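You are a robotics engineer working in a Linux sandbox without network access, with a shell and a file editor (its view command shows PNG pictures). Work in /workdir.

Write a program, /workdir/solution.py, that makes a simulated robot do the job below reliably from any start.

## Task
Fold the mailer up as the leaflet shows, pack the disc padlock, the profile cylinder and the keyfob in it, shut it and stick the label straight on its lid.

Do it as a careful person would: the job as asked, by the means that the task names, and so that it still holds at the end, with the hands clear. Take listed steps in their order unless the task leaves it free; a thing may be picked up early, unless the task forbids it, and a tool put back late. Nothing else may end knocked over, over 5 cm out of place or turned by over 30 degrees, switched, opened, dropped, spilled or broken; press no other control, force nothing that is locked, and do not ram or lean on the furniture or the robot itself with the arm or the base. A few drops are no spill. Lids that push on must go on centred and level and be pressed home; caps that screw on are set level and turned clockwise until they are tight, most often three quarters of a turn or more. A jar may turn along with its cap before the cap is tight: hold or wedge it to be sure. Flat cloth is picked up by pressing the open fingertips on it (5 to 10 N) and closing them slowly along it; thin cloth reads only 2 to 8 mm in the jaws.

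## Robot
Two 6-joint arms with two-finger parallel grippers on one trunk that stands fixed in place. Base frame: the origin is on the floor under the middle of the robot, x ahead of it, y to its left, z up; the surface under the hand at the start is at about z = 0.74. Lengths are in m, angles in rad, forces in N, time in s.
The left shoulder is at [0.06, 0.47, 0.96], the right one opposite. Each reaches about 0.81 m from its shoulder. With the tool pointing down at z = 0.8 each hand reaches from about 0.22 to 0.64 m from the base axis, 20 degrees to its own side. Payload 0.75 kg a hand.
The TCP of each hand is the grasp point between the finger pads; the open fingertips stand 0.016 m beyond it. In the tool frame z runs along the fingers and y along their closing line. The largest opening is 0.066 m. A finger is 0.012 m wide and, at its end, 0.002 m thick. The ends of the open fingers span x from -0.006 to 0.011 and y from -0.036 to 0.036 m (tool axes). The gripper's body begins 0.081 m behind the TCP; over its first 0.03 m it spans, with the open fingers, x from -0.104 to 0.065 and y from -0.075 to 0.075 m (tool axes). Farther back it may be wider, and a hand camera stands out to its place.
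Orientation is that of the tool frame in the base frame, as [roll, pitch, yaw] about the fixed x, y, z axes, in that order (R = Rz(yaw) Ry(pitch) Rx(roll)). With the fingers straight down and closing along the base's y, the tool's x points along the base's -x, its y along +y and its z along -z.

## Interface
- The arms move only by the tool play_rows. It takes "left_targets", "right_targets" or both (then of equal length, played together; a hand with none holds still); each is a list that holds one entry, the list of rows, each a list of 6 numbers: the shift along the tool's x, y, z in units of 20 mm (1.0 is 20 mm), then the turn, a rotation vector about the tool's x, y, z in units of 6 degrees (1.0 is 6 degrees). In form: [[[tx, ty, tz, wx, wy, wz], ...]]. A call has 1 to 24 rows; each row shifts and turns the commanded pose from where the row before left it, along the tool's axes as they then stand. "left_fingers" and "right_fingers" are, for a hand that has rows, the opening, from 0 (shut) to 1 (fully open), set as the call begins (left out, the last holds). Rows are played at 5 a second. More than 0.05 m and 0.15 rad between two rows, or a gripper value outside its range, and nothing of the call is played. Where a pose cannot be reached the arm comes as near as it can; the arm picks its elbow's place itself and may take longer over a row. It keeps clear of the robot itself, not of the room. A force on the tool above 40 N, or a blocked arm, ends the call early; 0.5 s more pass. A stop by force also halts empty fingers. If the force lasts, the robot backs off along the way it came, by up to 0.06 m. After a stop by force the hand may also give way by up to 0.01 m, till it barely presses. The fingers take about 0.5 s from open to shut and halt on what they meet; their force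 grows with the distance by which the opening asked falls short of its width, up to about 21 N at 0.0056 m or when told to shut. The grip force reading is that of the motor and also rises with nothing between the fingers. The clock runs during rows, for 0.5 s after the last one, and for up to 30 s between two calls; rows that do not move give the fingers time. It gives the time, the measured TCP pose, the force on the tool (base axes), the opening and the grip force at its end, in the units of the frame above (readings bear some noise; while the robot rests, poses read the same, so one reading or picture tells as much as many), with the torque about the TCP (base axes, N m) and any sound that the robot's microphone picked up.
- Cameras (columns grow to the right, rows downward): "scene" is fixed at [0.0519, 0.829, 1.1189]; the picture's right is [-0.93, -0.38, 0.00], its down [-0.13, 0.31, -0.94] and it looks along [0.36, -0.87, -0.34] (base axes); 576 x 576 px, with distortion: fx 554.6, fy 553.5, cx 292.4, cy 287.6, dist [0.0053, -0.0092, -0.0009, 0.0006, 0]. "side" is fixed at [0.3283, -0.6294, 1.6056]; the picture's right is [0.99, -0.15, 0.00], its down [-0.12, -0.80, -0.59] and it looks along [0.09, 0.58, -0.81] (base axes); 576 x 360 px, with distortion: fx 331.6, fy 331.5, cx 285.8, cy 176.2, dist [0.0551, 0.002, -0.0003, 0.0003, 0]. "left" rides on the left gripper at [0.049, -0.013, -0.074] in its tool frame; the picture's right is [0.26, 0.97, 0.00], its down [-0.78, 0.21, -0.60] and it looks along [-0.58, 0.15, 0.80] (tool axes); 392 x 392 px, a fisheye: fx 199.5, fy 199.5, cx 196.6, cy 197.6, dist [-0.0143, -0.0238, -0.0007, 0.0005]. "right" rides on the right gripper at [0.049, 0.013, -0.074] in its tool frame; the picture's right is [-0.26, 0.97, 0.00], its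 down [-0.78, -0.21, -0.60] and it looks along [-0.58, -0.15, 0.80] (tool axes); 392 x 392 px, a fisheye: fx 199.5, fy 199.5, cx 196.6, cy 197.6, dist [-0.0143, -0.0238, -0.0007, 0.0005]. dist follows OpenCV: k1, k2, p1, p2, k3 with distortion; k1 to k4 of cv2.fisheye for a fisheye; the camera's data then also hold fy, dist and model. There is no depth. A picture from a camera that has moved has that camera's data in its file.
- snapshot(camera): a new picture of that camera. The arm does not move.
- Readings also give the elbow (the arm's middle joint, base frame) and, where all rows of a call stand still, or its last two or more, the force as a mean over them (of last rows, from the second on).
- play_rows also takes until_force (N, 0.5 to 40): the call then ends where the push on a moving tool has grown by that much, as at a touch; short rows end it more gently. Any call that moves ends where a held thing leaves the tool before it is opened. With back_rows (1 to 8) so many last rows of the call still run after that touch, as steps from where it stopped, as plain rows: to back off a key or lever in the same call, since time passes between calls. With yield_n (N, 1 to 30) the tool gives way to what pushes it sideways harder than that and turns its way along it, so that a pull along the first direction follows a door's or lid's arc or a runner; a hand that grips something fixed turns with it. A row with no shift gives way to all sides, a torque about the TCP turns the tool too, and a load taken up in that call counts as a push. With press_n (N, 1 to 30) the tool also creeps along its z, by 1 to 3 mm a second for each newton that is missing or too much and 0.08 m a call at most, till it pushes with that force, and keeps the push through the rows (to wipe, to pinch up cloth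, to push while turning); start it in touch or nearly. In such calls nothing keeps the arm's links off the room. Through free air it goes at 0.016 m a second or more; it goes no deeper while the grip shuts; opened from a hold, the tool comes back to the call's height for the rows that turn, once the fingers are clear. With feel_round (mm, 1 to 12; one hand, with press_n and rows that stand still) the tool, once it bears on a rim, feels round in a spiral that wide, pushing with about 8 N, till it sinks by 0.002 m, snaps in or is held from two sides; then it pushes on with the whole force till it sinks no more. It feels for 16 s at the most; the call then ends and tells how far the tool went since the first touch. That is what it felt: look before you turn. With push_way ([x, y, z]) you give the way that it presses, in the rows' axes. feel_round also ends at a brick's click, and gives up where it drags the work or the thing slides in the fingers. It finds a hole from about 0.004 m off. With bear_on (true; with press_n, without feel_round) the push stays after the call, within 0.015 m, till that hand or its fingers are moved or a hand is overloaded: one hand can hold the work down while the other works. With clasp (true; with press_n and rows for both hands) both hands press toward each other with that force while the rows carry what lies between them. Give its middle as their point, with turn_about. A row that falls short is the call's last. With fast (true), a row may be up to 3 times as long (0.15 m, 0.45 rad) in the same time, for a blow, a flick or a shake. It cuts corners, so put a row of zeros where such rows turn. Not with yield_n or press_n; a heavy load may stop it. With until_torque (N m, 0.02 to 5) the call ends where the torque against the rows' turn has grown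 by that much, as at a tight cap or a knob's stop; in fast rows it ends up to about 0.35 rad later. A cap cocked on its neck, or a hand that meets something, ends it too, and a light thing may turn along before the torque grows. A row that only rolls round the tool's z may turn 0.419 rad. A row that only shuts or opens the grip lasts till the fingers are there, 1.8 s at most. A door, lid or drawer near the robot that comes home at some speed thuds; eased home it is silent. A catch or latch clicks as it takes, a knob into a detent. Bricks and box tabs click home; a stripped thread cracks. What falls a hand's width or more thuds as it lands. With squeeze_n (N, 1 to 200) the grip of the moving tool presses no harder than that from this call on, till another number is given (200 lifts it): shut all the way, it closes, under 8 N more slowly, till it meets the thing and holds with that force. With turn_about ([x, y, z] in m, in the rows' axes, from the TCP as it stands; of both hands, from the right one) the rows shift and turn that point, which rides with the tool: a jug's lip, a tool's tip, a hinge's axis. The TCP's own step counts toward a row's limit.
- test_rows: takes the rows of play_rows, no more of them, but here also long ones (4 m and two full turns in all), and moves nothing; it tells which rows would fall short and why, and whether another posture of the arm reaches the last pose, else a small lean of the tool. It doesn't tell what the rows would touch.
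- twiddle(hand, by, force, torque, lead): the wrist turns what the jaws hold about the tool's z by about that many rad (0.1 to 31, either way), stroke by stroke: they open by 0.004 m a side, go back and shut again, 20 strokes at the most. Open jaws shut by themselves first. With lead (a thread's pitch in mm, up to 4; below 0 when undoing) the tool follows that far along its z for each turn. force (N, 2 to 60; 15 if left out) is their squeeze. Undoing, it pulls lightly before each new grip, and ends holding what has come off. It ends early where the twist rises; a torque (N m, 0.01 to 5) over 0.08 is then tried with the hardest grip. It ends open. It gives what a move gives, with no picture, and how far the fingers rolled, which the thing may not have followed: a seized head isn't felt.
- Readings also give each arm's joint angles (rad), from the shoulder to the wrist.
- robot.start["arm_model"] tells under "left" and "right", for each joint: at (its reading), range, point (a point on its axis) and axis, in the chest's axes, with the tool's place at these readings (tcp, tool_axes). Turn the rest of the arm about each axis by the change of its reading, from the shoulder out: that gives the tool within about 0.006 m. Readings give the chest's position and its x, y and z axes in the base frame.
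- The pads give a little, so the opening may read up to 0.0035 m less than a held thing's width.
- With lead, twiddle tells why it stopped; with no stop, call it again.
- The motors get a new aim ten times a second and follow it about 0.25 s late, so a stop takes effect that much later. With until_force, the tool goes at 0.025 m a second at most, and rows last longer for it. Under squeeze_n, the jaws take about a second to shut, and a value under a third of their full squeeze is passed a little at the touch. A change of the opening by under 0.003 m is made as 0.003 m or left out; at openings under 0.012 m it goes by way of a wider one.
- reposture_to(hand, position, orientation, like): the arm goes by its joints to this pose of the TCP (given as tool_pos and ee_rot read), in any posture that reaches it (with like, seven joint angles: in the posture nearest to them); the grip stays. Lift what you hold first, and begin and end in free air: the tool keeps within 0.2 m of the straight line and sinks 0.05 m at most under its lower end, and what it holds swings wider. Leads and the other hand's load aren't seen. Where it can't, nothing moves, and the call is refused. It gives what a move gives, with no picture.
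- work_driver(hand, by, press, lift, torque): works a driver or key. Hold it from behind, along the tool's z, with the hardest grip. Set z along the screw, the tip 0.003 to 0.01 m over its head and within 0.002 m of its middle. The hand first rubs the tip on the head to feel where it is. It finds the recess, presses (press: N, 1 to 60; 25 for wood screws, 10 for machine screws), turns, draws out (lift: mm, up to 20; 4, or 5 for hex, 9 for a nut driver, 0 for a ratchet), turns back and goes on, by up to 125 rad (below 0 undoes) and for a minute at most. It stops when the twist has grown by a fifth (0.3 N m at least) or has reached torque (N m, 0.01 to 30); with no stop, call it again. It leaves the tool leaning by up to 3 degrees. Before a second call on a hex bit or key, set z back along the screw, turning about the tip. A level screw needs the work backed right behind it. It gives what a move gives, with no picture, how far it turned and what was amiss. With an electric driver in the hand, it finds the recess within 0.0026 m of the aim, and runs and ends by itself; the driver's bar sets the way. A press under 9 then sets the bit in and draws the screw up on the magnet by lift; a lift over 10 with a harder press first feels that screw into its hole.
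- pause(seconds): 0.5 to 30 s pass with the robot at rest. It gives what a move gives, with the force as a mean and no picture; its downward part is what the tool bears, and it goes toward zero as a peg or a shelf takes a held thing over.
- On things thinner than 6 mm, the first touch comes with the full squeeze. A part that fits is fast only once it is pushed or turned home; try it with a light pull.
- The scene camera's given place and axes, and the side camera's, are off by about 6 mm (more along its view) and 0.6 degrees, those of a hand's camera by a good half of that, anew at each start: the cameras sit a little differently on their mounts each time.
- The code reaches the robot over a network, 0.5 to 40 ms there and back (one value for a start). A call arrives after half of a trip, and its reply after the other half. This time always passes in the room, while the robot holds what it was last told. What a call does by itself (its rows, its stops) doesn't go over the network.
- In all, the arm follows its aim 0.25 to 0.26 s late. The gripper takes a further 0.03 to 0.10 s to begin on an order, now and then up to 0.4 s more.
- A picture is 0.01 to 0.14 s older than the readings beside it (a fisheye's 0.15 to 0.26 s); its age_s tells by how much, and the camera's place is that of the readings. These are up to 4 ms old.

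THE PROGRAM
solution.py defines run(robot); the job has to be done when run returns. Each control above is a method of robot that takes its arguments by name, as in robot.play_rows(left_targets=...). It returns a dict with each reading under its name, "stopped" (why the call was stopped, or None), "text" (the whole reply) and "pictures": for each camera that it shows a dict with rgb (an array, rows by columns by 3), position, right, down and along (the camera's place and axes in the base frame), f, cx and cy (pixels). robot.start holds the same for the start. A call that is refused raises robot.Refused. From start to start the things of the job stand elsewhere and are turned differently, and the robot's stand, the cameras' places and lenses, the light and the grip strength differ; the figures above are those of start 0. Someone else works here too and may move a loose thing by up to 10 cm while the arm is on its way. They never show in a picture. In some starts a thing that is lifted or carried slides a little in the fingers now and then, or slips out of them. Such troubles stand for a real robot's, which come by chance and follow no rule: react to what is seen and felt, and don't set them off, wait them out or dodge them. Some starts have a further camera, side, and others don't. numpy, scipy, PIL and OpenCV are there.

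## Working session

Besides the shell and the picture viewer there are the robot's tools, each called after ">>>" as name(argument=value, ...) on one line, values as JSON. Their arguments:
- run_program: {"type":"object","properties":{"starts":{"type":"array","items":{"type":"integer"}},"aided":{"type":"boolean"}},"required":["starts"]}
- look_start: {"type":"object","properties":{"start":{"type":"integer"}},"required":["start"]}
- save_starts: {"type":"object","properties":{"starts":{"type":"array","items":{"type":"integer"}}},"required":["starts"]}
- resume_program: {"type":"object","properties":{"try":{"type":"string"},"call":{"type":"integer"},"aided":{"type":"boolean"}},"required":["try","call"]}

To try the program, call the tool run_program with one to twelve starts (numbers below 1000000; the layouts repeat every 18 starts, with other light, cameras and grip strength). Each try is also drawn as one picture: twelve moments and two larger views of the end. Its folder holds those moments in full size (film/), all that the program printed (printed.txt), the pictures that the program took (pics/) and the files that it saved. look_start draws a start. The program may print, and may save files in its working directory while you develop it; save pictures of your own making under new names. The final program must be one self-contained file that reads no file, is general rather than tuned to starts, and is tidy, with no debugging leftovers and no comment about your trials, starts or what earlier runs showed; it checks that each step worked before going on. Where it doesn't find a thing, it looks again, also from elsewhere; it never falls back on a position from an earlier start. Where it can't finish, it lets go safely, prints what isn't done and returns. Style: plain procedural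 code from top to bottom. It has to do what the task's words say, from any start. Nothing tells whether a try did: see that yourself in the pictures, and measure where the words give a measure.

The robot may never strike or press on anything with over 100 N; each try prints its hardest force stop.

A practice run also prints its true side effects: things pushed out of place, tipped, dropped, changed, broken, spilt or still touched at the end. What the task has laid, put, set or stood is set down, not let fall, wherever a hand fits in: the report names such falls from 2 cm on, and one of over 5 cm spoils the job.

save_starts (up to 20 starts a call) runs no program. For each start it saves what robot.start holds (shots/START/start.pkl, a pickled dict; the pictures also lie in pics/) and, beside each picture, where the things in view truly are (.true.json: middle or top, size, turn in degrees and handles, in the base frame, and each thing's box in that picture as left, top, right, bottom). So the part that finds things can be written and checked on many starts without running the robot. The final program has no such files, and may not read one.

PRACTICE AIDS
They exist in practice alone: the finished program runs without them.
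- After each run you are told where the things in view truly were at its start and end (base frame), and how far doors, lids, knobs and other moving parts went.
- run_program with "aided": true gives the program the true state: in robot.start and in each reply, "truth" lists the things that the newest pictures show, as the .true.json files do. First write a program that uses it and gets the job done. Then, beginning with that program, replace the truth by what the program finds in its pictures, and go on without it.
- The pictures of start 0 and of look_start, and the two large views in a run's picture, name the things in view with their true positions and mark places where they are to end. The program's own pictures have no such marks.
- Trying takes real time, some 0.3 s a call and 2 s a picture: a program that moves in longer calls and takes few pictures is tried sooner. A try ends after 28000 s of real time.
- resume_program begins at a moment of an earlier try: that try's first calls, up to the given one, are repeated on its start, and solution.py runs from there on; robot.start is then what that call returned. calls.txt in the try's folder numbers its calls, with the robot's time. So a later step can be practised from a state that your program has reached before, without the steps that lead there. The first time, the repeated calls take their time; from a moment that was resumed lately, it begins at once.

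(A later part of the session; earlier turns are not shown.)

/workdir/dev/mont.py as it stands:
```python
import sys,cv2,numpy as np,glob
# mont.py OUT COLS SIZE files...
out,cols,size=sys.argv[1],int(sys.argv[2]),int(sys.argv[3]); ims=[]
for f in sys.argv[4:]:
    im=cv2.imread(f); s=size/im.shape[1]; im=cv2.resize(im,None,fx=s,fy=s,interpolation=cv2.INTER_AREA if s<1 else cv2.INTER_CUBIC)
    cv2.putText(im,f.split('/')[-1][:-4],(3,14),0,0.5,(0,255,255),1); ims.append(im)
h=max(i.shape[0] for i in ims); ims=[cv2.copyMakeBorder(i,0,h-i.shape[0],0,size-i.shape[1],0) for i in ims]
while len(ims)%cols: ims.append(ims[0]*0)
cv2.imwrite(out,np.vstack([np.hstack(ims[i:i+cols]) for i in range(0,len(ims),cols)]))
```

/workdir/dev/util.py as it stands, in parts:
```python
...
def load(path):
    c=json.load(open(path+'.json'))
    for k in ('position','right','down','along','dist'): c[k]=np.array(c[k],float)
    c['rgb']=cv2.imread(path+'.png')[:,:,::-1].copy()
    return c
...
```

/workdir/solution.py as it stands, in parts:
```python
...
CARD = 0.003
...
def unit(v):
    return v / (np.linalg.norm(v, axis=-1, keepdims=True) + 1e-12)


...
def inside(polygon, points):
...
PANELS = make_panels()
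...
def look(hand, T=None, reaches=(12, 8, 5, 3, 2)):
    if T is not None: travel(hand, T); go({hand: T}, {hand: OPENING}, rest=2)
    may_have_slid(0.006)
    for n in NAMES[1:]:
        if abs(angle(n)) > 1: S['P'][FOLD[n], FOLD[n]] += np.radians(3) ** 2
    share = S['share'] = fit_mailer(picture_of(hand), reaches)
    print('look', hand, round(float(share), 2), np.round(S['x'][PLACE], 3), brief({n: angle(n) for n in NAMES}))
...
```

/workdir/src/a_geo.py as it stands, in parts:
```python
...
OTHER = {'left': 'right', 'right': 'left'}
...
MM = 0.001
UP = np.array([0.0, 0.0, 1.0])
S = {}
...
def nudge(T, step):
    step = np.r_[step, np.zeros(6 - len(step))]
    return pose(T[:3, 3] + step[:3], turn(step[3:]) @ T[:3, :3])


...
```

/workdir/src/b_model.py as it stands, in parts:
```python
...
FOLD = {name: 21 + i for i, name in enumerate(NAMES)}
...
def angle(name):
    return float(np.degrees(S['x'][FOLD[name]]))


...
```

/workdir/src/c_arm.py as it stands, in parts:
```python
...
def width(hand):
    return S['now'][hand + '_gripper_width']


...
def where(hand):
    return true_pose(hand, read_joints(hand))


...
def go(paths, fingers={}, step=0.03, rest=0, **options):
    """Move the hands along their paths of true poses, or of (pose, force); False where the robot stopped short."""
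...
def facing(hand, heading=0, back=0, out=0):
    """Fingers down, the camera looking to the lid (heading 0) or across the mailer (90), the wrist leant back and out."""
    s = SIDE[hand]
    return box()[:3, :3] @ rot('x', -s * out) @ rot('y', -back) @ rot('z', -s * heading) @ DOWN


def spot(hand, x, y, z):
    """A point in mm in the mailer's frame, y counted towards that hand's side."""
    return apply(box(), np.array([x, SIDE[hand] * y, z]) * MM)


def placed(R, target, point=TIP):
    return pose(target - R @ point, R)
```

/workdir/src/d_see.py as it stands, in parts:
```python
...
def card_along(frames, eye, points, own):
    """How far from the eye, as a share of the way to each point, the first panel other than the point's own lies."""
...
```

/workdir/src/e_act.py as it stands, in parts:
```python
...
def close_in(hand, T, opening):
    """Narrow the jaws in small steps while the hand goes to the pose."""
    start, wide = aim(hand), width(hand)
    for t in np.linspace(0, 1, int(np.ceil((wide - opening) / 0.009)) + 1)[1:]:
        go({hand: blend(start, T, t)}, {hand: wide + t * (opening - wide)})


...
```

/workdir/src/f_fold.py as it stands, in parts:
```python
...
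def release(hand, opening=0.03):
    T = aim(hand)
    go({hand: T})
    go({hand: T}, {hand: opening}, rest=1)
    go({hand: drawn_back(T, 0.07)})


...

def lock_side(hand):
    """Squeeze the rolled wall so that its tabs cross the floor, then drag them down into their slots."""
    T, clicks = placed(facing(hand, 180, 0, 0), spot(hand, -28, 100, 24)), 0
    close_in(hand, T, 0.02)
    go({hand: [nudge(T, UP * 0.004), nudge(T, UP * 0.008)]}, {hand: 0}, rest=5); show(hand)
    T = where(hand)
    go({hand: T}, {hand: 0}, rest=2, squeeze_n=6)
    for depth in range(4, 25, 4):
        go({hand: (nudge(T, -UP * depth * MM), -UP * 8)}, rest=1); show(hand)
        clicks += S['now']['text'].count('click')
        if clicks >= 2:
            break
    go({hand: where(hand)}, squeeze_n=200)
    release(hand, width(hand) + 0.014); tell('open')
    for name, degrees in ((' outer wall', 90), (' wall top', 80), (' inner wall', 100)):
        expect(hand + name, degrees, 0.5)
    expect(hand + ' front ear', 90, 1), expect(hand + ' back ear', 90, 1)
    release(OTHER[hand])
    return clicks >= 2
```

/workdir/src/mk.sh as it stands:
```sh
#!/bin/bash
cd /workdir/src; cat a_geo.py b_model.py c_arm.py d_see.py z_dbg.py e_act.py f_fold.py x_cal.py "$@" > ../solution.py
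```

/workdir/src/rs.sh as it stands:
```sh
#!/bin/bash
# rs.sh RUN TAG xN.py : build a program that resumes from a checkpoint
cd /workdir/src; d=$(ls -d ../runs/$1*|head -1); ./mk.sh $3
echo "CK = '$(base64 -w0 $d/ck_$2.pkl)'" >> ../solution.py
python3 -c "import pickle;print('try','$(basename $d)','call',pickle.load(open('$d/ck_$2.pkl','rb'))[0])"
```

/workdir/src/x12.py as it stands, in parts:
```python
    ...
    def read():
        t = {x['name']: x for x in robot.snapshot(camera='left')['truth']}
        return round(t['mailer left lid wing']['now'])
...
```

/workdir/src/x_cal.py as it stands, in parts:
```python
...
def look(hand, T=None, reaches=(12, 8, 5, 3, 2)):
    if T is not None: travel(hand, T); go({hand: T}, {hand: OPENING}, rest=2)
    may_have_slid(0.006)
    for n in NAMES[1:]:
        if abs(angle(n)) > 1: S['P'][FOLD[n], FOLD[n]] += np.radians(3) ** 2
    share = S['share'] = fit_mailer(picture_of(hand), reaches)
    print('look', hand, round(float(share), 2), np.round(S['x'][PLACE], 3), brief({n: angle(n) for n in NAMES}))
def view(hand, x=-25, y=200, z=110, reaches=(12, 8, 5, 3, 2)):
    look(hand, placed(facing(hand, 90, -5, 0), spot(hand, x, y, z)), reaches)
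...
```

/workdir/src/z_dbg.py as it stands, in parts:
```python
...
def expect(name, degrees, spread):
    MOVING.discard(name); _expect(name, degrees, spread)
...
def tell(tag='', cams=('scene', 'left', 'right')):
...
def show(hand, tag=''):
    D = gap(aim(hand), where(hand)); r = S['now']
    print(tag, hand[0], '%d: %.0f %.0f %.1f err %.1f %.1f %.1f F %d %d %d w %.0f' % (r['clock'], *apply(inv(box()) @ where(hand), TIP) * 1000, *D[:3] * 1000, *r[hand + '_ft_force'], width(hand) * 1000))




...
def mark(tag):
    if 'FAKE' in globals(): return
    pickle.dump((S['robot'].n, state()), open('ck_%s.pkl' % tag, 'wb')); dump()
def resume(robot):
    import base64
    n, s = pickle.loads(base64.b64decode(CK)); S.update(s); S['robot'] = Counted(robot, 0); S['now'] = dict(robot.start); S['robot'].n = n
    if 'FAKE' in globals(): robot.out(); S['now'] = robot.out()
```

>>> resume_program(try="045_start12", call=396, aided=true)

```text
start 12: the program ran to its end; ended at 709 s after 137 calls; force stops 0; side effects: none; picture: runs/048_start12/film.png
truly, at the start (base frame, m): mailer middle [0.336, 0.004, 0.741], turned -64.0 degrees; disc padlock middle [0.687, 0.405, 0.749], turned -6.0 degrees; mailer inside top [0.34, 0.006, 0.743], turned -64.0 degrees; profile cylinder middle [0.541, 0.304, 0.748], turned 146.0 degrees; keyfob middle [0.681, 0.216, 0.748], turned 13.0 degrees; label middle [0.5, -0.33, 0.815], turned -95.0 degrees; mailer right outer wall middle [0.396, -0.119, 0.741], turned to 0.0 degrees (shut 90.0, open 0.0); mailer front wall middle [0.251, -0.038, 0.741], turned to 0.0 degrees (shut 90.0, open 0.0); mailer left lid wing middle [0.454, 0.192, 0.741], turned to 0.0 degrees (shut 90.0, open 0.0); mailer back wall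 middle [0.422, 0.046, 0.741], turned to -0.0 degrees (shut 90.0, open 0.0); mailer right front ear middle [0.308, -0.152, 0.741], turned to -0.0 degrees (shut 90.0, open 0.0); mailer right wall top middle [0.412, -0.152, 0.741], turned to 0.0 degrees (shut 90.0, open 0.0); mailer right back ear middle [0.476, -0.07, 0.741], turned to 0.0 degrees (shut 90.0, open 0.0); mailer left back ear middle [0.364, 0.159, 0.741], turned to 0.0 degrees (shut 90.0, open 0.0); mailer right inner wall middle [0.428, -0.185, 0.741], turned to 0.0 degrees (shut 90.0, open 0.0); mailer left outer wall middle [0.276, 0.127, 0.741], turned to 0.0 degrees (shut 90.0, open 0.0)
truly, at the end (base frame, m): mailer middle [0.388, 0.089, 0.741], turned -90.0 degrees; disc padlock middle [0.687, 0.405, 0.749], turned -6.0 degrees; mailer inside top [0.392, 0.089, 0.743], turned -90.0 degrees; profile cylinder middle [0.541, 0.304, 0.748], turned 146.0 degrees; keyfob middle [0.681, 0.216, 0.748], turned 13.0 degrees; label middle [0.5, -0.33, 0.815], turned -95.0 degrees; mailer left wall top middle [0.387, 0.189, 0.809], turned to 80.2 degrees (shut 90.0, open 0.0); mailer right wall top middle [0.389, -0.011, 0.81], turned to 69.4 degrees (shut 90.0, open 0.0); mailer left lid wing middle [0.452, 0.207, 0.869], turned to -3.0 degrees (shut 90.0, open 0.0); mailer right lid wing middle [0.451, -0.027, 0.869], turned to 3.7 degrees (shut 90.0, open 0.0); mailer left outer wall middle [0.387, 0.193, 0.775], turned to 89.7 degrees (shut 90.0, open 0.0); mailer right outer wall middle [0.389, -0.014, 0.775], turned to 89.9 degrees (shut 90.0, open 0.0); mailer right front ear middle [0.355, -0.011, 0.774], turned to 89.6 degrees (shut 90.0, open 0.0); mailer left front ear middle [0.353, 0.189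, 0.774], turned to 89.6 degrees (shut 90.0, open 0.0); mailer right inner wall middle [0.389, -0.007, 0.778], turned to 109.2 degrees (shut 90.0, open 0.0); mailer left inner wall middle [0.387, 0.186, 0.777], turned to 99.1 degrees (shut 90.0, open 0.0)
truly, parts that move: mailer right outer wall turns from 90 (shut) to 0 (open) degrees: 0 at the start, 0 to 90.4 on the way, 89.9 at the end; mailer front wall turns from 90 (shut) to 0 (open) degrees: 0 at the start, 0 to 89.9 on the way, 89.9 at the end; mailer left lid wing turns from 90 (shut) to 0 (open) degrees: 0 at the start, -3 to 0 on the way, -3 at the end; mailer back wall turns from 90 (shut) to 0 (open) degrees: -0 at the start, -0 to 91.1 on the way, 88 at the end; mailer right front ear turns from 90 (shut) to 0 (open) degrees: -0 at the start, -0 to 98 on the way, 89.6 at the end; mailer right wall top turns from 90 (shut) to 0 (open) degrees: 0 at the start, -0.1 to 99.1 on the way, 69.4 at the end; mailer right back ear turns from 90 (shut) to 0 (open) degrees: 0 at the start, 0 to 92.5 on the way, 89.6 at the end; mailer left back ear turns from 90 (shut) to 0 (open) degrees: 0 at the start, 0 to 92.6 on the way, 89.6 at the end
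 l 561: -25 100 33.4 err 2.6 0.0 1.3 F 4 -4 -7 w 8
 l 563: -24 100 28.3 err 1.6 0.3 -1.1 F 2 -1 12 w 8
 l 564: -24 100 27.6 err 1.6 0.5 2.3 F 0 -1 17 w 9
 l 565: -24 100 26.8 err 1.8 0.3 5.5 F -1 1 23 w 9
   ! 566.5 None ['heard: click, click']
 l 566: -23 100 22.9 err 2.3 0.5 5.5 F -2 3 22 w 9
open t571 (-2 2 0 tilt 0) back=90 front=88 LOW=90 LWT=80 LIW=99 LFE=90 LW=-3 RBE=90 RFE=98
True
left done t575 (-2 2 0 tilt 0) back=92 front=87 lid=2 LOW=90 LWT=80 LIW=99 LBE=90 LFE=90 LW=-3 RBE=90 RFE=98
look right 0.8 [0.39  0.084 0.003] back=91 front=88 lid=3 LOW=84 LWT=76 LIW=101 LBE=90 LFE=90 LW=-5 RBE=88 RFE=98
look left 0.53 [ 0.39   0.086 -0.002] back=92 front=88 lid=3 LOW=81 LWT=81 LIW=103 LBE=84 LFE=83 LW=-5 RBE=92 RFE=100
True
True
released t628 (-5 4 0 tilt 0) back=88 front=90 lid=2 LOW=90 LWT=80 LIW=99 LBE=90 LFE=90 RWT=4 RIW=10 RW=4
look right 0.73 [0.388 0.087 0.001] back=88 front=90 lid=4 LOW=83 LWT=77 LIW=106 LBE=84 LFE=83 LW=-6 ROW=39 RWT=14 RIW=-3 RBE=89 RFE=99
True
level t665 (-3 1 0 tilt 0) back=88 front=90 LOW=90 LWT=80 LIW=100 LBE=90 LFE=90 ROW=90 RWT=65 RIW=24 RBE=91 RFE=98
 r 665: -24 -89 72.8 err 3.8 -3.3 2.7 F -7 -11 2 w 48
 r 674: -26 -98 32.7 err 1.8 2.5 0.7 F 5 8 -5 w 17
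 r 677: -26 -99 27.0 err 0.2 -1.0 -1.8 F 0 -1 12 w 18
 r 678: -26 -98 23.7 err 0.1 -0.7 -1.1 F 0 0 10 w 19
 r 680: -26 -98 20.0 err -0.3 -0.2 -0.8 F 2 3 12 w 19
 r 681: -26 -97 16.3 err 0.1 0.1 -0.5 F 1 3 13 w 20
 r 683: -26 -97 12.6 err 0.1 0.5 -0.2 F 2 3 12 w 21
 r 684: -26 -97 10.6 err -0.1 0.8 1.8 F 2 2 13 w 21
open t688 (0 3 0 tilt 0) back=89 front=89 LOW=90 LWT=80 LIW=100 LBE=90 LFE=90 LW=-3 ROW=90 RWT=69 RIW=109 RFE=90
False
right done t693 (0 2 0 tilt 0) back=87 front=91 LOW=90 LWT=80 LIW=99 LFE=90 LW=-3 ROW=90 RWT=69 RIW=109 RBE=90 RFE=90
look right 0.72 [0.392 0.085 0.005] back=88 front=90 lid=6 LOW=84 LWT=73 LIW=110 LBE=84 LFE=83 LW=-8 ROW=82 RWT=84 RIW=102 RBE=83 RFE=84
look left 0.69 [ 0.393  0.084 -0.003] back=87 front=90 lid=6 LOW=81 LWT=77 LIW=110 LBE=81 LFE=83 LW=-8 ROW=80 RWT=79 RIW=105 RBE=83 RFE=84
```

```bash
cd /workdir/src; cat d_see.py
```

```text
# ---------------------------------------------------------------- the hand cameras

def block(*layers):
    """Corners of a convex part from layers (z, x from, x to, y from, y to) in mm."""
    return np.array([(x, y, z) for z, x0, x1, y0, y1 in layers for x in (x0, x1) for y in (y0, y1)]) * MM


FINGER = [block((16, -1.5, 9.5, 0, 1), (-36, -20, 20, 5, 23)),
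          block((-36, -20, 20, 5, 23), (-44, -24, 27.5, 6, 27), (-56, -28, 28.5, 7, 27), (-70, -24, 22, 7, 27))]
FINGER_EDGES = [((9.1, 0.37, 16), (15.6, 14.13, -16), -1, 16), ((6.6, 0, 16), (1.55, 0, 16), 1, 4),
                ((-2.6, 0.4, 11.5), (-21.25, 5.57, -40), 1, 16)]
PALM = [block((-66, -25, 35, -72, 72), (-95, -35, 38, -72, 72)), block((-88, -98, -62, -22, 22), (-130, -106, -66, -22, 22)),
        block((-110, -70, 0, -15, 15), (-130, -70, 0, -15, 15)), block((-68, 38, 60, -27, 27), (-92, 35, 65, -27, 27)),
        block((-95, -24, 24, -24, 24), (-230, -24, 24, -24, 24))]


def finger_parts(opening):
    return [(part + [0, opening / 2, 0]) * [1, s, 1] for part in FINGER for s in (1, -1)]


def camera_pose(picture):
    return pose(picture['position'], nearest_rotation(np.stack([picture[k] for k in ('right', 'down', 'along')], 1)))


def pixels(picture, camera, points):
    Q = apply(inv(camera), points)
    radius, k = np.hypot(Q[..., 0], Q[..., 1]) + 1e-12, picture['dist']
    t = np.minimum(np.arctan2(radius, Q[..., 2]), 1.5)
    scale = t * (1 + k[0] * t ** 2 + k[1] * t ** 4 + k[2] * t ** 6 + k[3] * t ** 8) / radius
    return Q[..., :2] * scale[..., None] * [picture['f'], picture['fy']] + [picture['cx'], picture['cy']]


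def sample(image, uv):
    flat = uv.reshape(1, -1, 2).astype(np.float32)
    parts = [cv2.remap(image, flat[:, i:i + 30000], None, cv2.INTER_LINEAR)[0] for i in range(0, flat.shape[1], 30000)]
    return np.concatenate(parts).reshape(uv.shape[:-1] + image.shape[2:])


def picture_of(hand):
    picture = dict(S['robot'].snapshot(camera=hand)['pictures'][hand])
    picture.update(hand=hand, q=read_joints(hand), opening=width(hand),
                   other=(read_joints(OTHER[hand]), width(OTHER[hand])))
    S['mount'].setdefault(hand, inv(reading(hand)) @ camera_pose(picture))
    trace('picture', picture)
    return picture


def camera_of(picture):
    return true_pose(picture['hand'], picture['q']) @ S['mount'][picture['hand']]


def clear_view(picture):
    """Mask of the pixels that neither hand hides."""
    hand, mask = picture['hand'], np.zeros(picture['rgb'].shape[:2], np.uint8)
    cv2.circle(mask, (int(picture['cx']), int(picture['cy'])), 205, 1, -1)
    mask[352:] = 0
    other = inv(true_pose(hand, picture['q'])) @ true_pose(OTHER[hand], picture['other'][0])
    parts = finger_parts(picture['opening']) + [apply(other, part) for part in finger_parts(picture['other'][1]) + PALM]
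    t = np.linspace(0, 1, 5)[:, None, None, None]
    for part in parts:
        uv = pixels(picture, S['mount'][hand], (part[:, None] * t + part[None] * (1 - t)).reshape(-1, 3))
        if (np.linalg.norm(uv - [picture['cx'], picture['cy']], axis=1) < 215).any():
            cv2.fillConvexPoly(mask, cv2.convexHull(uv.astype(np.int32)), 0)
    return cv2.erode(mask, np.ones((7, 7), np.uint8), borderValue=0)


def cardness(picture):
    """High on card, low on the table and the fingers."""
    return cv2.GaussianBlur(picture['rgb'].astype(np.float32), (0, 0), 0.6) @ np.float32([1.0, 0.3, -0.8])


def find_edges(image, mask, uv, normals, reach, either_way=False):
    """How far along its normal each point has the image's best fall, and how strong that is."""
    steps = np.arange(-reach - 1.5, reach + 1.6, 0.5)
    line = uv[:, None] + steps[:, None] * normals[:, None]
    values = sample(image, line)
    fall, steps = (values[:, :-4] - values[:, 4:]) * sample(mask, line)[:, 2:-2], steps[2:-2]
    fall = np.where(np.reshape(either_way, (-1, 1)), abs(fall), fall)
    k = (fall * np.exp(-0.5 * (steps / reach) ** 2))[:, 1:-1].argmax(1) + 1
    before, best, after = (fall[np.arange(len(k)), k + i] for i in (-1, 0, 1))
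    offsets = steps[k] + np.clip(0.25 * (after - before) / np.maximum(2 * best - before - after, 1e-3), -0.5, 0.5)
    return offsets, np.where(abs(offsets) < reach, best, 0)


def across(picture, camera, points, tangents):
    """Pixels of points on edges, the edges' normals there, and how a point's motion moves it along that normal."""
    uv = pixels(picture, camera, points)
    slopes = np.stack([pixels(picture, camera, points + step * 1e-5) - uv for step in np.eye(3)], -1) / 1e-5
    along = np.einsum('nij,nj->ni', slopes, tangents)
    normals = unit(np.c_[along[:, 1], -along[:, 0]])
    return uv, normals, np.einsum('ni,nij->nj', normals, slopes)


def robust_step(J, offsets, prior, away, noise):
    """Least squares step that shrugs off stray edges; 'away' is how far the estimate already lies from the prior's mean."""
    step = np.zeros(J.shape[1])
    for scale in (4, 2, 1, 1):
        weights = 1 / (1 + ((offsets - J @ step) / (noise * scale)) ** 2) / (2 * noise) ** 2
        normal = (J.T * weights) @ J
        covariance = np.linalg.solve(np.eye(len(step)) + prior @ normal, prior)
        step = covariance @ (J.T @ (weights * (offsets + J @ away))) - away
    return step, covariance


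def fit_mount(hand, pictures):
    """Find how the camera sits on the hand from the outline of its own fingers against the card."""
    given, shift = S['mount'][hand], np.zeros(6)
    for reach in (20, 12, 8, 5, 3, 2):
        camera, rows, offsets = nudge(given, shift), [], []
        for picture in pictures:
            image = cv2.GaussianBlur(-picture['rgb'][..., 0].astype(np.float32), (0, 0), 0.7)
            for s in (1, -1):
                for a, b, sign, count in FINGER_EDGES:
                    a, b = ((np.array(p) * MM + [0, picture['opening'] / 2, 0]) * [1, s, 1] for p in (a, b))
                    points = np.linspace(a, b, count + 1)[1:]
                    uv, normals, slopes = across(picture, camera, points, np.tile(-s * sign * (b - a), (count, 1)))
                    found, strength = find_edges(image, np.ones(image.shape, np.uint8), uv, normals, reach)
                    rows.append(-np.c_[slopes, np.cross(points - camera[:3, 3], slopes)][strength > 35])
                    offsets.append(found[strength > 35])
        prior = np.diag([0.004] * 3 + [0.004] * 3) ** 2
        shift += robust_step(np.concatenate(rows), np.concatenate(offsets), prior, shift, max(0.25, reach / 8))[0]
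    S['mount'][hand] = nudge(given, shift)


def make_rim():
    """Points along the panels' outlines and the slots: panel, place, outward normal, and whether it is a slot."""
    rim = []
    for i, name in enumerate(NAMES):
        outline = PANELS[name][3]
        for a, b in zip(outline, np.roll(outline, -1, 0)):
            count, along = max(1, int(np.linalg.norm(b - a) / 0.004)), unit(b - a)
            rim += [np.r_[i, a + (b - a) * (k + 0.5) / count, along[1], -along[0], 0] for k in range(count)]
    for slot in SLOTS:
        for s in (1, -1):
            rim += [np.r_[0, slot + [x * MM, s * 0.0024], 0, -s, 1] for x in (-9, -4.5, 0, 4.5, 9)]
            rim += [np.r_[0, slot + [s * 0.0128, 0], -s, 0, 1]] * 2
    return np.array(rim)


RIM = make_rim()


def card_along(frames, eye, points, own):
    """How far from the eye, as a share of the way to each point, the first panel other than the point's own lies."""
    nearest = np.full(len(points), np.inf)
    for i, name in enumerate(NAMES):
        back = inv(frames[name])
        start, ends = apply(back, eye), apply(back, points)
        share = start[2] / (start[2] - ends[:, 2] + 1e-12)
        hit = (share > 0) & (own != i) & inside(PANELS[name][3], start + share[:, None] * (ends - start))
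        nearest[hit] = np.minimum(nearest[hit], share[hit])
    return nearest


def visible_edges(eye):
    """The mailer's edges as seen from the eye: panel, point, direction (card on its one side), and whether card lies behind."""
    frames, own, slot = panel_frames(), RIM[:, 0].astype(int), RIM[:, 5] > 0
    T = np.array([frames[name] for name in NAMES])[own]
    points = T[:, :3, 3] + np.einsum('nij,nj->ni', T[:, :3, :2], RIM[:, 1:3])
    outward = np.einsum('nij,nj->ni', T[:, :3, :2], RIM[:, 3:5])
    near_face = T[:, :3, 2] * np.sign(((eye - points) * T[:, :3, 2]).sum(1))[:, None]
    far_edge = (((points - eye) * outward).sum(1) > 0) | slot
    tangents = np.cross(outward, near_face)
    points = points + near_face * np.where(far_edge, CARD / 2, -CARD / 2)[:, None]
    distance = np.linalg.norm(points - eye, axis=1)
    beside = points + unit(np.cross(tangents, eye - points)) * -0.004
    hidden = card_along(frames, eye, points, own) < 1 - 0.008 / distance
    behind = (card_along(frames, eye, beside, own) - 1) * distance
    keep = ~hidden & (slot | (behind > 0.012))
    return own[keep], points[keep], tangents[keep], (np.isfinite(behind) & ~slot)[keep]


def fit_mailer(picture, reaches=(10, 6, 4, 3, 2)):
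    """Correct the arm's, the mailer's and the folds' estimates by one picture; gives the share of the edges that fit."""
    hand, count = picture['hand'], len(S['x'])
    image, mask = cardness(picture), clear_view(picture)
    start, wobble = S['x'].copy(), np.zeros(6)
    prior = np.diag(np.r_[np.zeros(count), [0.0008] * 3, [0.003] * 3] ** 2)
    prior[:count, :count] = S['P']
    for reach in reaches:
        camera, frames = nudge(camera_of(picture), wobble), panel_frames()
        own, points, tangents, on_card = visible_edges(camera[:3, 3])
        uv, normals, slopes = across(picture, camera, points, tangents)
        offsets, strength = find_edges(image, mask, uv, normals, reach, on_card)
        seen = sample(mask, uv) > 0
        J = np.zeros((len(points), count + 6))
        J[:, count:] = -np.c_[slopes, np.cross(points - camera[:3, 3], slopes)]
        T, joint_motion, _ = forward(hand, picture['q'] + S['x'][OFFSETS[hand]])
        J[:, OFFSETS[hand]] = -np.c_[slopes, np.cross(points - T[:3, 3], slopes)] @ joint_motion
        J[:, FOOT[hand]] = -slopes
        J[:, PLACE] = np.c_[slopes[:, :2], np.cross(points - box()[:3, 3], slopes)[:, 2]]
        for i, name in enumerate(NAMES):
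            while name != 'base':
                parent, point, axis, _ = PANELS[name]
                arms = points[own == i] - apply(frames[name], point)
                J[own == i, FOLD[name]] = np.cross(arms, slopes[own == i]) @ frames[name][:3, :3] @ axis
                name = parent
        good = seen & (strength > np.where(on_card, 5, 14))
        step, covariance = robust_step(J[good], offsets[good], prior, np.r_[S['x'] - start, wobble], max(0.4, reach / 6))
        S['x'] += step[:count]
        wobble += step[count:]
    S['P'] = (covariance + covariance.T)[:count, :count] / 2
    fits = good & (abs(offsets - J @ step) < 1.2)
    trace('fit', picture, uv, seen, fits, on_card, mask, wobble)
    return fits[seen & ~on_card].mean() if (seen & ~on_card).any() else 0.0


def begin(robot):
    spread = np.r_[np.radians([1, 0.4, 0.4, 3, 2, 2.5]), 0.008, 0.004, 0.001]
    S.update(robot=robot, now=robot.start, q={}, commanded={}, way={}, force={}, mount={}, x=np.zeros(21 + len(NAMES)),
             P=np.diag(np.r_[spread, spread, 0.03, 0.03, 0.1, np.zeros(len(NAMES))] ** 2))
    S['arm'] = {hand: learn_arm(robot.start['arm_model'][hand]) for hand in HANDS}
    for hand in HANDS:
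        take_over(hand, reading(hand))




GRID = np.stack(np.meshgrid(np.arange(0, 0.8, 0.004), np.arange(-0.6, 0.6, 0.004), indexing='ij'), -1)


def search_blank(pictures):
    """Match the flat blank's outline to the table as seen from above; gives how much of it was seen in place."""
    votes = np.zeros(GRID.shape[:2], np.float32)
    for picture in pictures:
        uv = pixels(picture, camera_of(picture), np.dstack([GRID, np.full(votes.shape, TABLE)]))
        red, green, blue = np.moveaxis(sample(picture['rgb'].astype(np.float32), uv), -1, 0)
        votes += np.where((red > 1.15 * blue + 8) & (red > green), 1, -1) * sample(clear_view(picture), uv)
    votes, best = np.pad(np.sign(votes), 90), (-1,)
    for yaw in np.radians(np.arange(-90, 91, 3)):
        shape = np.zeros((181, 181), np.uint8)
        for _, _, _, outline in PANELS.values():
            cv2.fillPoly(shape, [np.round(outline @ turn(yaw * UP)[:2, :2].T / 0.004 + 90).astype(np.int32)[:, ::-1].copy()], 1)
        shape = 2 * np.float32(shape) - cv2.dilate(shape, np.ones((21, 21), np.uint8))
        scores = cv2.matchTemplate(votes, shape, cv2.TM_CCORR) / abs(shape).sum()
        best = max(best, (scores.max(), *GRID[np.unravel_index(scores.argmax(), scores.shape)], yaw))
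    S['x'][PLACE] = best[1:]
    return best[0]
```

```bash
cd /workdir/src; python3 - <<'EOF'
s=open('f_fold.py').read()
a=s.index('def lock_side')
s=s[:a]+'''def lock_side(hand):
    """Squeeze the rolled wall so that its tabs cross the floor, then drag them down into their slots."""
    clicks = 0
    for height in (15, 11, 19):
        T = placed(facing(hand, 180, 0, 0), spot(hand, -28, 100, height))
        close_in(hand, T, 0.028)
        go({hand: [T, nudge(T, UP * 0.003), nudge(T, UP * 0.007)]}, {hand: 0}, rest=5); show(hand)
        if width(hand) < 0.013:
            T = where(hand)
            go({hand: T}, {hand: 0}, rest=2, squeeze_n=6)
            for depth in range(4, 21, 4):
                go({hand: (nudge(T, -UP * depth * MM), -UP * 8)}, rest=1); show(hand)
                clicks += S['now']['text'].count('click')
                if clicks >= 2:
                    break
        go({hand: where(hand)}, {hand: max(0.022, width(hand) + 0.006)}, squeeze_n=200)
        if clicks >= 2:
            break
    release(hand, 0.028); tell('open')
    for name, degrees in ((' outer wall', 90), (' wall top', 80), (' inner wall', 100), (' front ear', 90), (' back ear', 90)):
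        expect(hand + name, degrees, 0)
    release(OTHER[hand])
    return clicks >= 2
'''
open('f_fold.py','w').write(s)
s=open('x_cal.py').read()
s=s.replace("if abs(angle(n)) > 1: S['P']","if abs(angle(n)) > 1 and S['P'][FOLD[n], FOLD[n]] > 0: S['P']")
open('x_cal.py','w').write(s)
EOF
cat > x15.py <<'EOF'
def run(robot):
    resume(robot)
    for name, degrees in ((' outer wall', 90), (' wall top', 80), (' inner wall', 100), (' front ear', 90), (' back ear', 90)):
        expect('left' + name, degrees, 0)
    print(lock_side('right')); tell('right done')
    expect('back', 88, 1); expect('front', 90, 1)
    view('right'); view('left'); mark('right')
EOF
./rs.sh 048 downright x15.py; python3 fake.py 12 | grep -v '^--' | grep -v True
```

```text
try 048_start12 call 494
   2.8 CLOSE front right 7 [-28. -96.  18.]
   6.7 CLOSE right front ear right 0 [ -28. -100.   22.]
   20.5 CLOSE front right 2 [ -28. -100.    2.]
   20.5 CLOSE right front ear right -1 [ -28. -100.    2.]
False
calls 49 time 39.9
```

>>> resume_program(try="048_start12", call=494, aided=true)

```text
start 12: the program ran to its end; ended at 699 s after 34 calls; force stops 0; side effects: none; picture: runs/049_start12/film.png
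truly, at the start (base frame, m): mailer middle [0.336, 0.004, 0.741], turned -64.0 degrees; disc padlock middle [0.687, 0.405, 0.749], turned -6.0 degrees; mailer inside top [0.34, 0.006, 0.743], turned -64.0 degrees; profile cylinder middle [0.541, 0.304, 0.748], turned 146.0 degrees; keyfob middle [0.681, 0.216, 0.748], turned 13.0 degrees; label middle [0.5, -0.33, 0.815], turned -95.0 degrees; mailer right outer wall middle [0.396, -0.119, 0.741], turned to 0.0 degrees (shut 90.0, open 0.0); mailer front wall middle [0.251, -0.038, 0.741], turned to 0.0 degrees (shut 90.0, open 0.0); mailer left lid wing middle [0.454, 0.192, 0.741], turned to 0.0 degrees (shut 90.0, open 0.0); mailer back wall middle [0.422, 0.046, 0.741], turned to -0.0 degrees (shut 90.0, open 0.0); mailer right front ear middle [0.308, -0.152, 0.741], turned to -0.0 degrees (shut 90.0, open 0.0); mailer right wall top middle [0.412, -0.152, 0.741], turned to 0.0 degrees (shut 90.0, open 0.0); mailer right back ear middle [0.476, -0.07, 0.741], turned to 0.0 degrees (shut 90.0, open 0.0); mailer left back ear middle [0.364, 0.159, 0.741], turned to 0.0 degrees (shut 90.0, open 0.0); mailer right inner wall middle [0.428, -0.185, 0.741], turned to 0.0 degrees (shut 90.0, open 0.0); mailer left outer wall middle [0.276, 0.127, 0.741], turned to 0.0 degrees (shut 90.0, open 0.0)
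truly, at the end (base frame, m): mailer middle [0.389, 0.089, 0.741], turned -89.0 degrees; disc padlock middle [0.687, 0.405, 0.749], turned -6.0 degrees; mailer inside top [0.393, 0.089, 0.743], turned -89.0 degrees; profile cylinder middle [0.541, 0.304, 0.748], turned 146.0 degrees; keyfob middle [0.681, 0.216, 0.748], turned 13.0 degrees; label middle [0.5, -0.33, 0.815], turned -95.0 degrees; mailer left wall top middle [0.387, 0.19, 0.809], turned to 78.8 degrees (shut 90.0, open 0.0); mailer right wall top middle [0.391, -0.011, 0.809], turned to 80.0 degrees (shut 90.0, open 0.0); mailer left lid wing middle [0.449, 0.208, 0.869], turned to -3.0 degrees (shut 90.0, open 0.0); mailer right lid wing middle [0.45, -0.026, 0.869], turned to 3.7 degrees (shut 90.0, open 0.0); mailer left outer wall middle [0.387, 0.193, 0.775], turned to 89.7 degrees (shut 90.0, open 0.0); mailer left front ear middle [0.353, 0.189, 0.774], turned to 89.6 degrees (shut 90.0, open 0.0); mailer right front ear middle [0.357, -0.011, 0.774], turned to 89.6 degrees (shut 90.0, open 0.0); mailer right outer wall middle [0.391, -0.014, 0.775], turned to 89.7 degrees (shut 90.0, open 0.0); mailer left inner wall middle [0.387, 0.186, 0.777], turned to 100.5 degrees (shut 90.0, open 0.0); mailer right inner wall middle [0.39, -0.007, 0.777], turned to 99.3 degrees (shut 90.0, open 0.0)
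truly, parts that move: mailer right outer wall turns from 90 (shut) to 0 (open) degrees: 0 at the start, 0 to 90.4 on the way, 89.7 at the end; mailer front wall turns from 90 (shut) to 0 (open) degrees: 0 at the start, 0 to 89.9 on the way, 89.9 at the end; mailer left lid wing turns from 90 (shut) to 0 (open) degrees: 0 at the start, -3 to 0 on the way, -3 at the end; mailer back wall turns from 90 (shut) to 0 (open) degrees: -0 at the start, -0 to 91.1 on the way, 89.1 at the end; mailer right front ear turns from 90 (shut) to 0 (open) degrees: -0 at the start, -0 to 98 on the way, 89.6 at the end; mailer right wall top turns from 90 (shut) to 0 (open) degrees: 0 at the start, -0.1 to 99.1 on the way, 80 at the end; mailer right back ear turns from 90 (shut) to 0 (open) degrees: 0 at the start, 0 to 92.5 on the way, 89.6 at the end; mailer left back ear turns from 90 (shut) to 0 (open) degrees: 0 at the start, 0 to 92.6 on the way, 89.6 at the end
   ! 669.6 stopped in row 1 (right hand): the held thing left the tool; the commanded pose is now the measured one []
 r 673: -24 -101 29.5 err 3.6 -0.9 7.5 F 0 0 -7 w 8
 r 675: -24 -102 28.3 err 0.6 -1.5 2.8 F -1 -2 5 w 9
   ! 676.8 None ['heard: click, click']
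 r 676: -24 -102 27.5 err 0.4 -1.4 5.9 F -2 -4 10 w 9
open t681 (1 3 1 tilt 0) back=89 front=90 LOW=90 LWT=79 LIW=102 LBE=90 LFE=90 LW=-3 RWT=80 RIW=99 RFE=90 RW=4
True
right done t684 (1 2 1 tilt 0) front=90 LOW=90 LWT=79 LIW=100 LFE=90 LW=-3 ROW=90 RWT=80 RIW=99 RFE=90 RW=4
look right 0.62 [0.392 0.084 0.011] back=90 front=90 lid=4 LOW=90 LWT=80 LIW=100 LBE=90 LFE=90 LW=-6 ROW=90 RWT=80 RIW=100 RBE=90 RFE=90
look left 0.44 [0.391 0.094 0.008] back=91 front=91 lid=4 LOW=90 LWT=80 LIW=100 LBE=90 LFE=90 LW=-6 ROW=90 RWT=80 RIW=100 RBE=90 RFE=90
```

```bash
cd /workdir; ls runs/049_start12/*.jpg; python3 dev/mont.py v/a.png 2 640 runs/049_start12/fit*.jpg
```

```text
runs/049_start12/fit029.jpg
runs/049_start12/fit030.jpg
```

View /workdir/v/a.png

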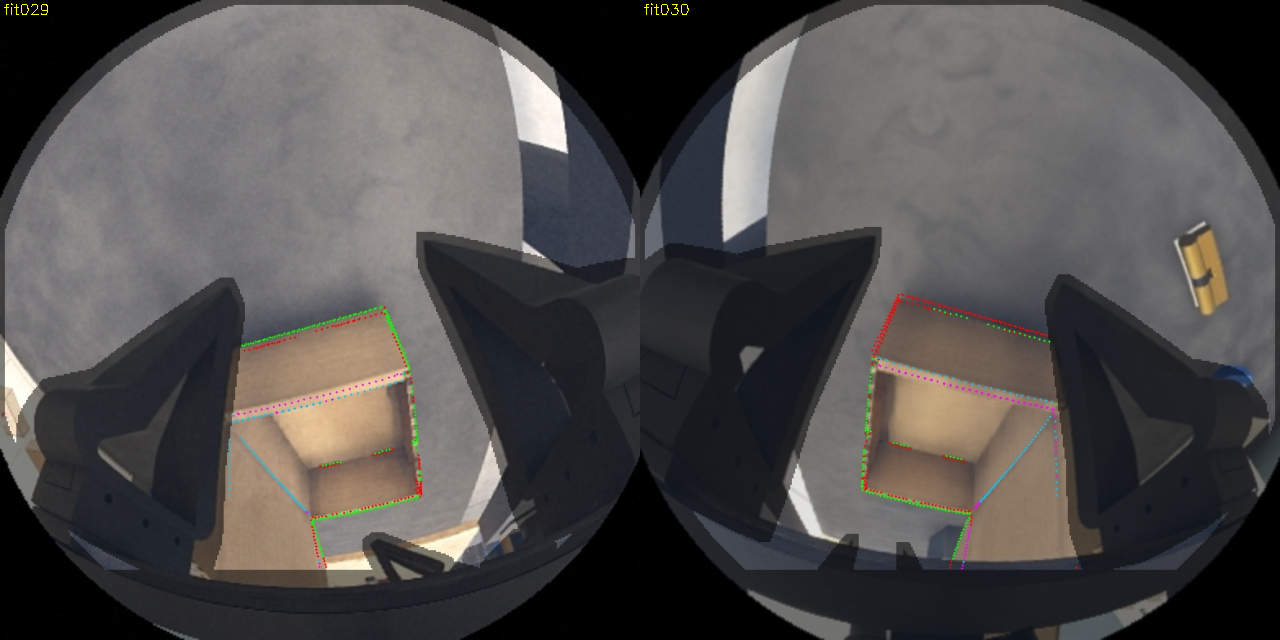

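```bash
cd /workdir/src; python3 - <<'EOF'
s=open('d_see.py').read()
s=s.replace('''        share = start[2] / (start[2] - ends[:, 2] + 1e-12)
        hit = (share > 0) & (own != i) & inside(PANELS[name][3], start + share[:, None] * (ends - start))
        nearest[hit] = np.minimum(nearest[hit], share[hit])
''','''        for face in (-CARD / 2, CARD / 2):
            share = (start[2] - face) / (start[2] - ends[:, 2] + 1e-12)
            hit = (share > 0) & (own != i) & inside(PANELS[name][3], start + share[:, None] * (ends - start))
            nearest[hit] = np.minimum(nearest[hit], share[hit])
''')
s=s.replace('''    beside = points + unit(np.cross(tangents, eye - points)) * -0.004
    hidden = card_along(frames, eye, points, own) < 1 - 0.008 / distance
    behind = (card_along(frames, eye, beside, own) - 1) * distance
''','''    beside = unit(np.cross(eye - points, tangents))
    hidden = card_along(frames, eye, points, own) < 1 - 0.005 / distance
    behind = (np.minimum(*(card_along(frames, eye, points + beside * k, own) for k in (0.0012, 0.004))) - 1) * distance
''')
open('d_see.py','w').write(s)
EOF
./mk.sh x15.py
cat > ../dev/refit.py <<'EOF'
"""refit.py RUN [first]: fit the logged pictures again, each from the logged state with the spreads that look() adds"""
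import sys, pickle, glob, os, numpy as np
G={}; exec(compile(open('/workdir/solution.py').read(),'solution.py','exec'),G); S=G['S']
d=glob.glob('/workdir/runs/%s*'%sys.argv[1])[0]; log=pickle.load(open(d+'/log.pkl','rb'))
os.makedirs('/workdir/v/refit',exist_ok=True); os.chdir('/workdir/v/refit'); [os.remove(f) for f in glob.glob('*.jpg')]
truth=None; n=0
for e in log:
    if e[0]=='truth' and 'centre' in e[2]: truth=e[2]
    if e[0]=='picture':
        n+=1
        if sys.argv[2:] and n<int(sys.argv[2]): continue
        S.update(e[2]); S['nfit']=n-1; S['now']={'clock':0}
        before=S['x'][G['PLACE']].copy()
        share=G['fit_mailer'](e[1],(12,8,5,3,2))
        print(n,e[1]['hand'],'t',e[3],round(share,2),before.round(4),S['x'][G['PLACE']].round(4),truth and truth['centre'][:2],G['brief']({n:G['angle'](n) for n in G['NAMES']}))
EOF
cd ..; python3 dev/refit.py 049; python3 dev/mont.py v/a.png 2 640 v/refit/fit*.jpg
```

```text
1 right t 692.0 0.84 [0.3876 0.087  0.0006] [0.392  0.084  0.0145] [0.389, 0.089] back=89 front=91 lid=4 LOW=90 LWT=80 LIW=100 LBE=90 LFE=90 LW=-5 ROW=90 RWT=80 RIW=100 RBE=90 RFE=90
2 left t 699.3 0.77 [0.3919 0.0837 0.0112] [0.3919 0.0875 0.0078] [0.389, 0.089] back=90 front=90 lid=4 LOW=90 LWT=80 LIW=100 LBE=90 LFE=90 LW=-6 ROW=90 RWT=80 RIW=100 RBE=90 RFE=90
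```

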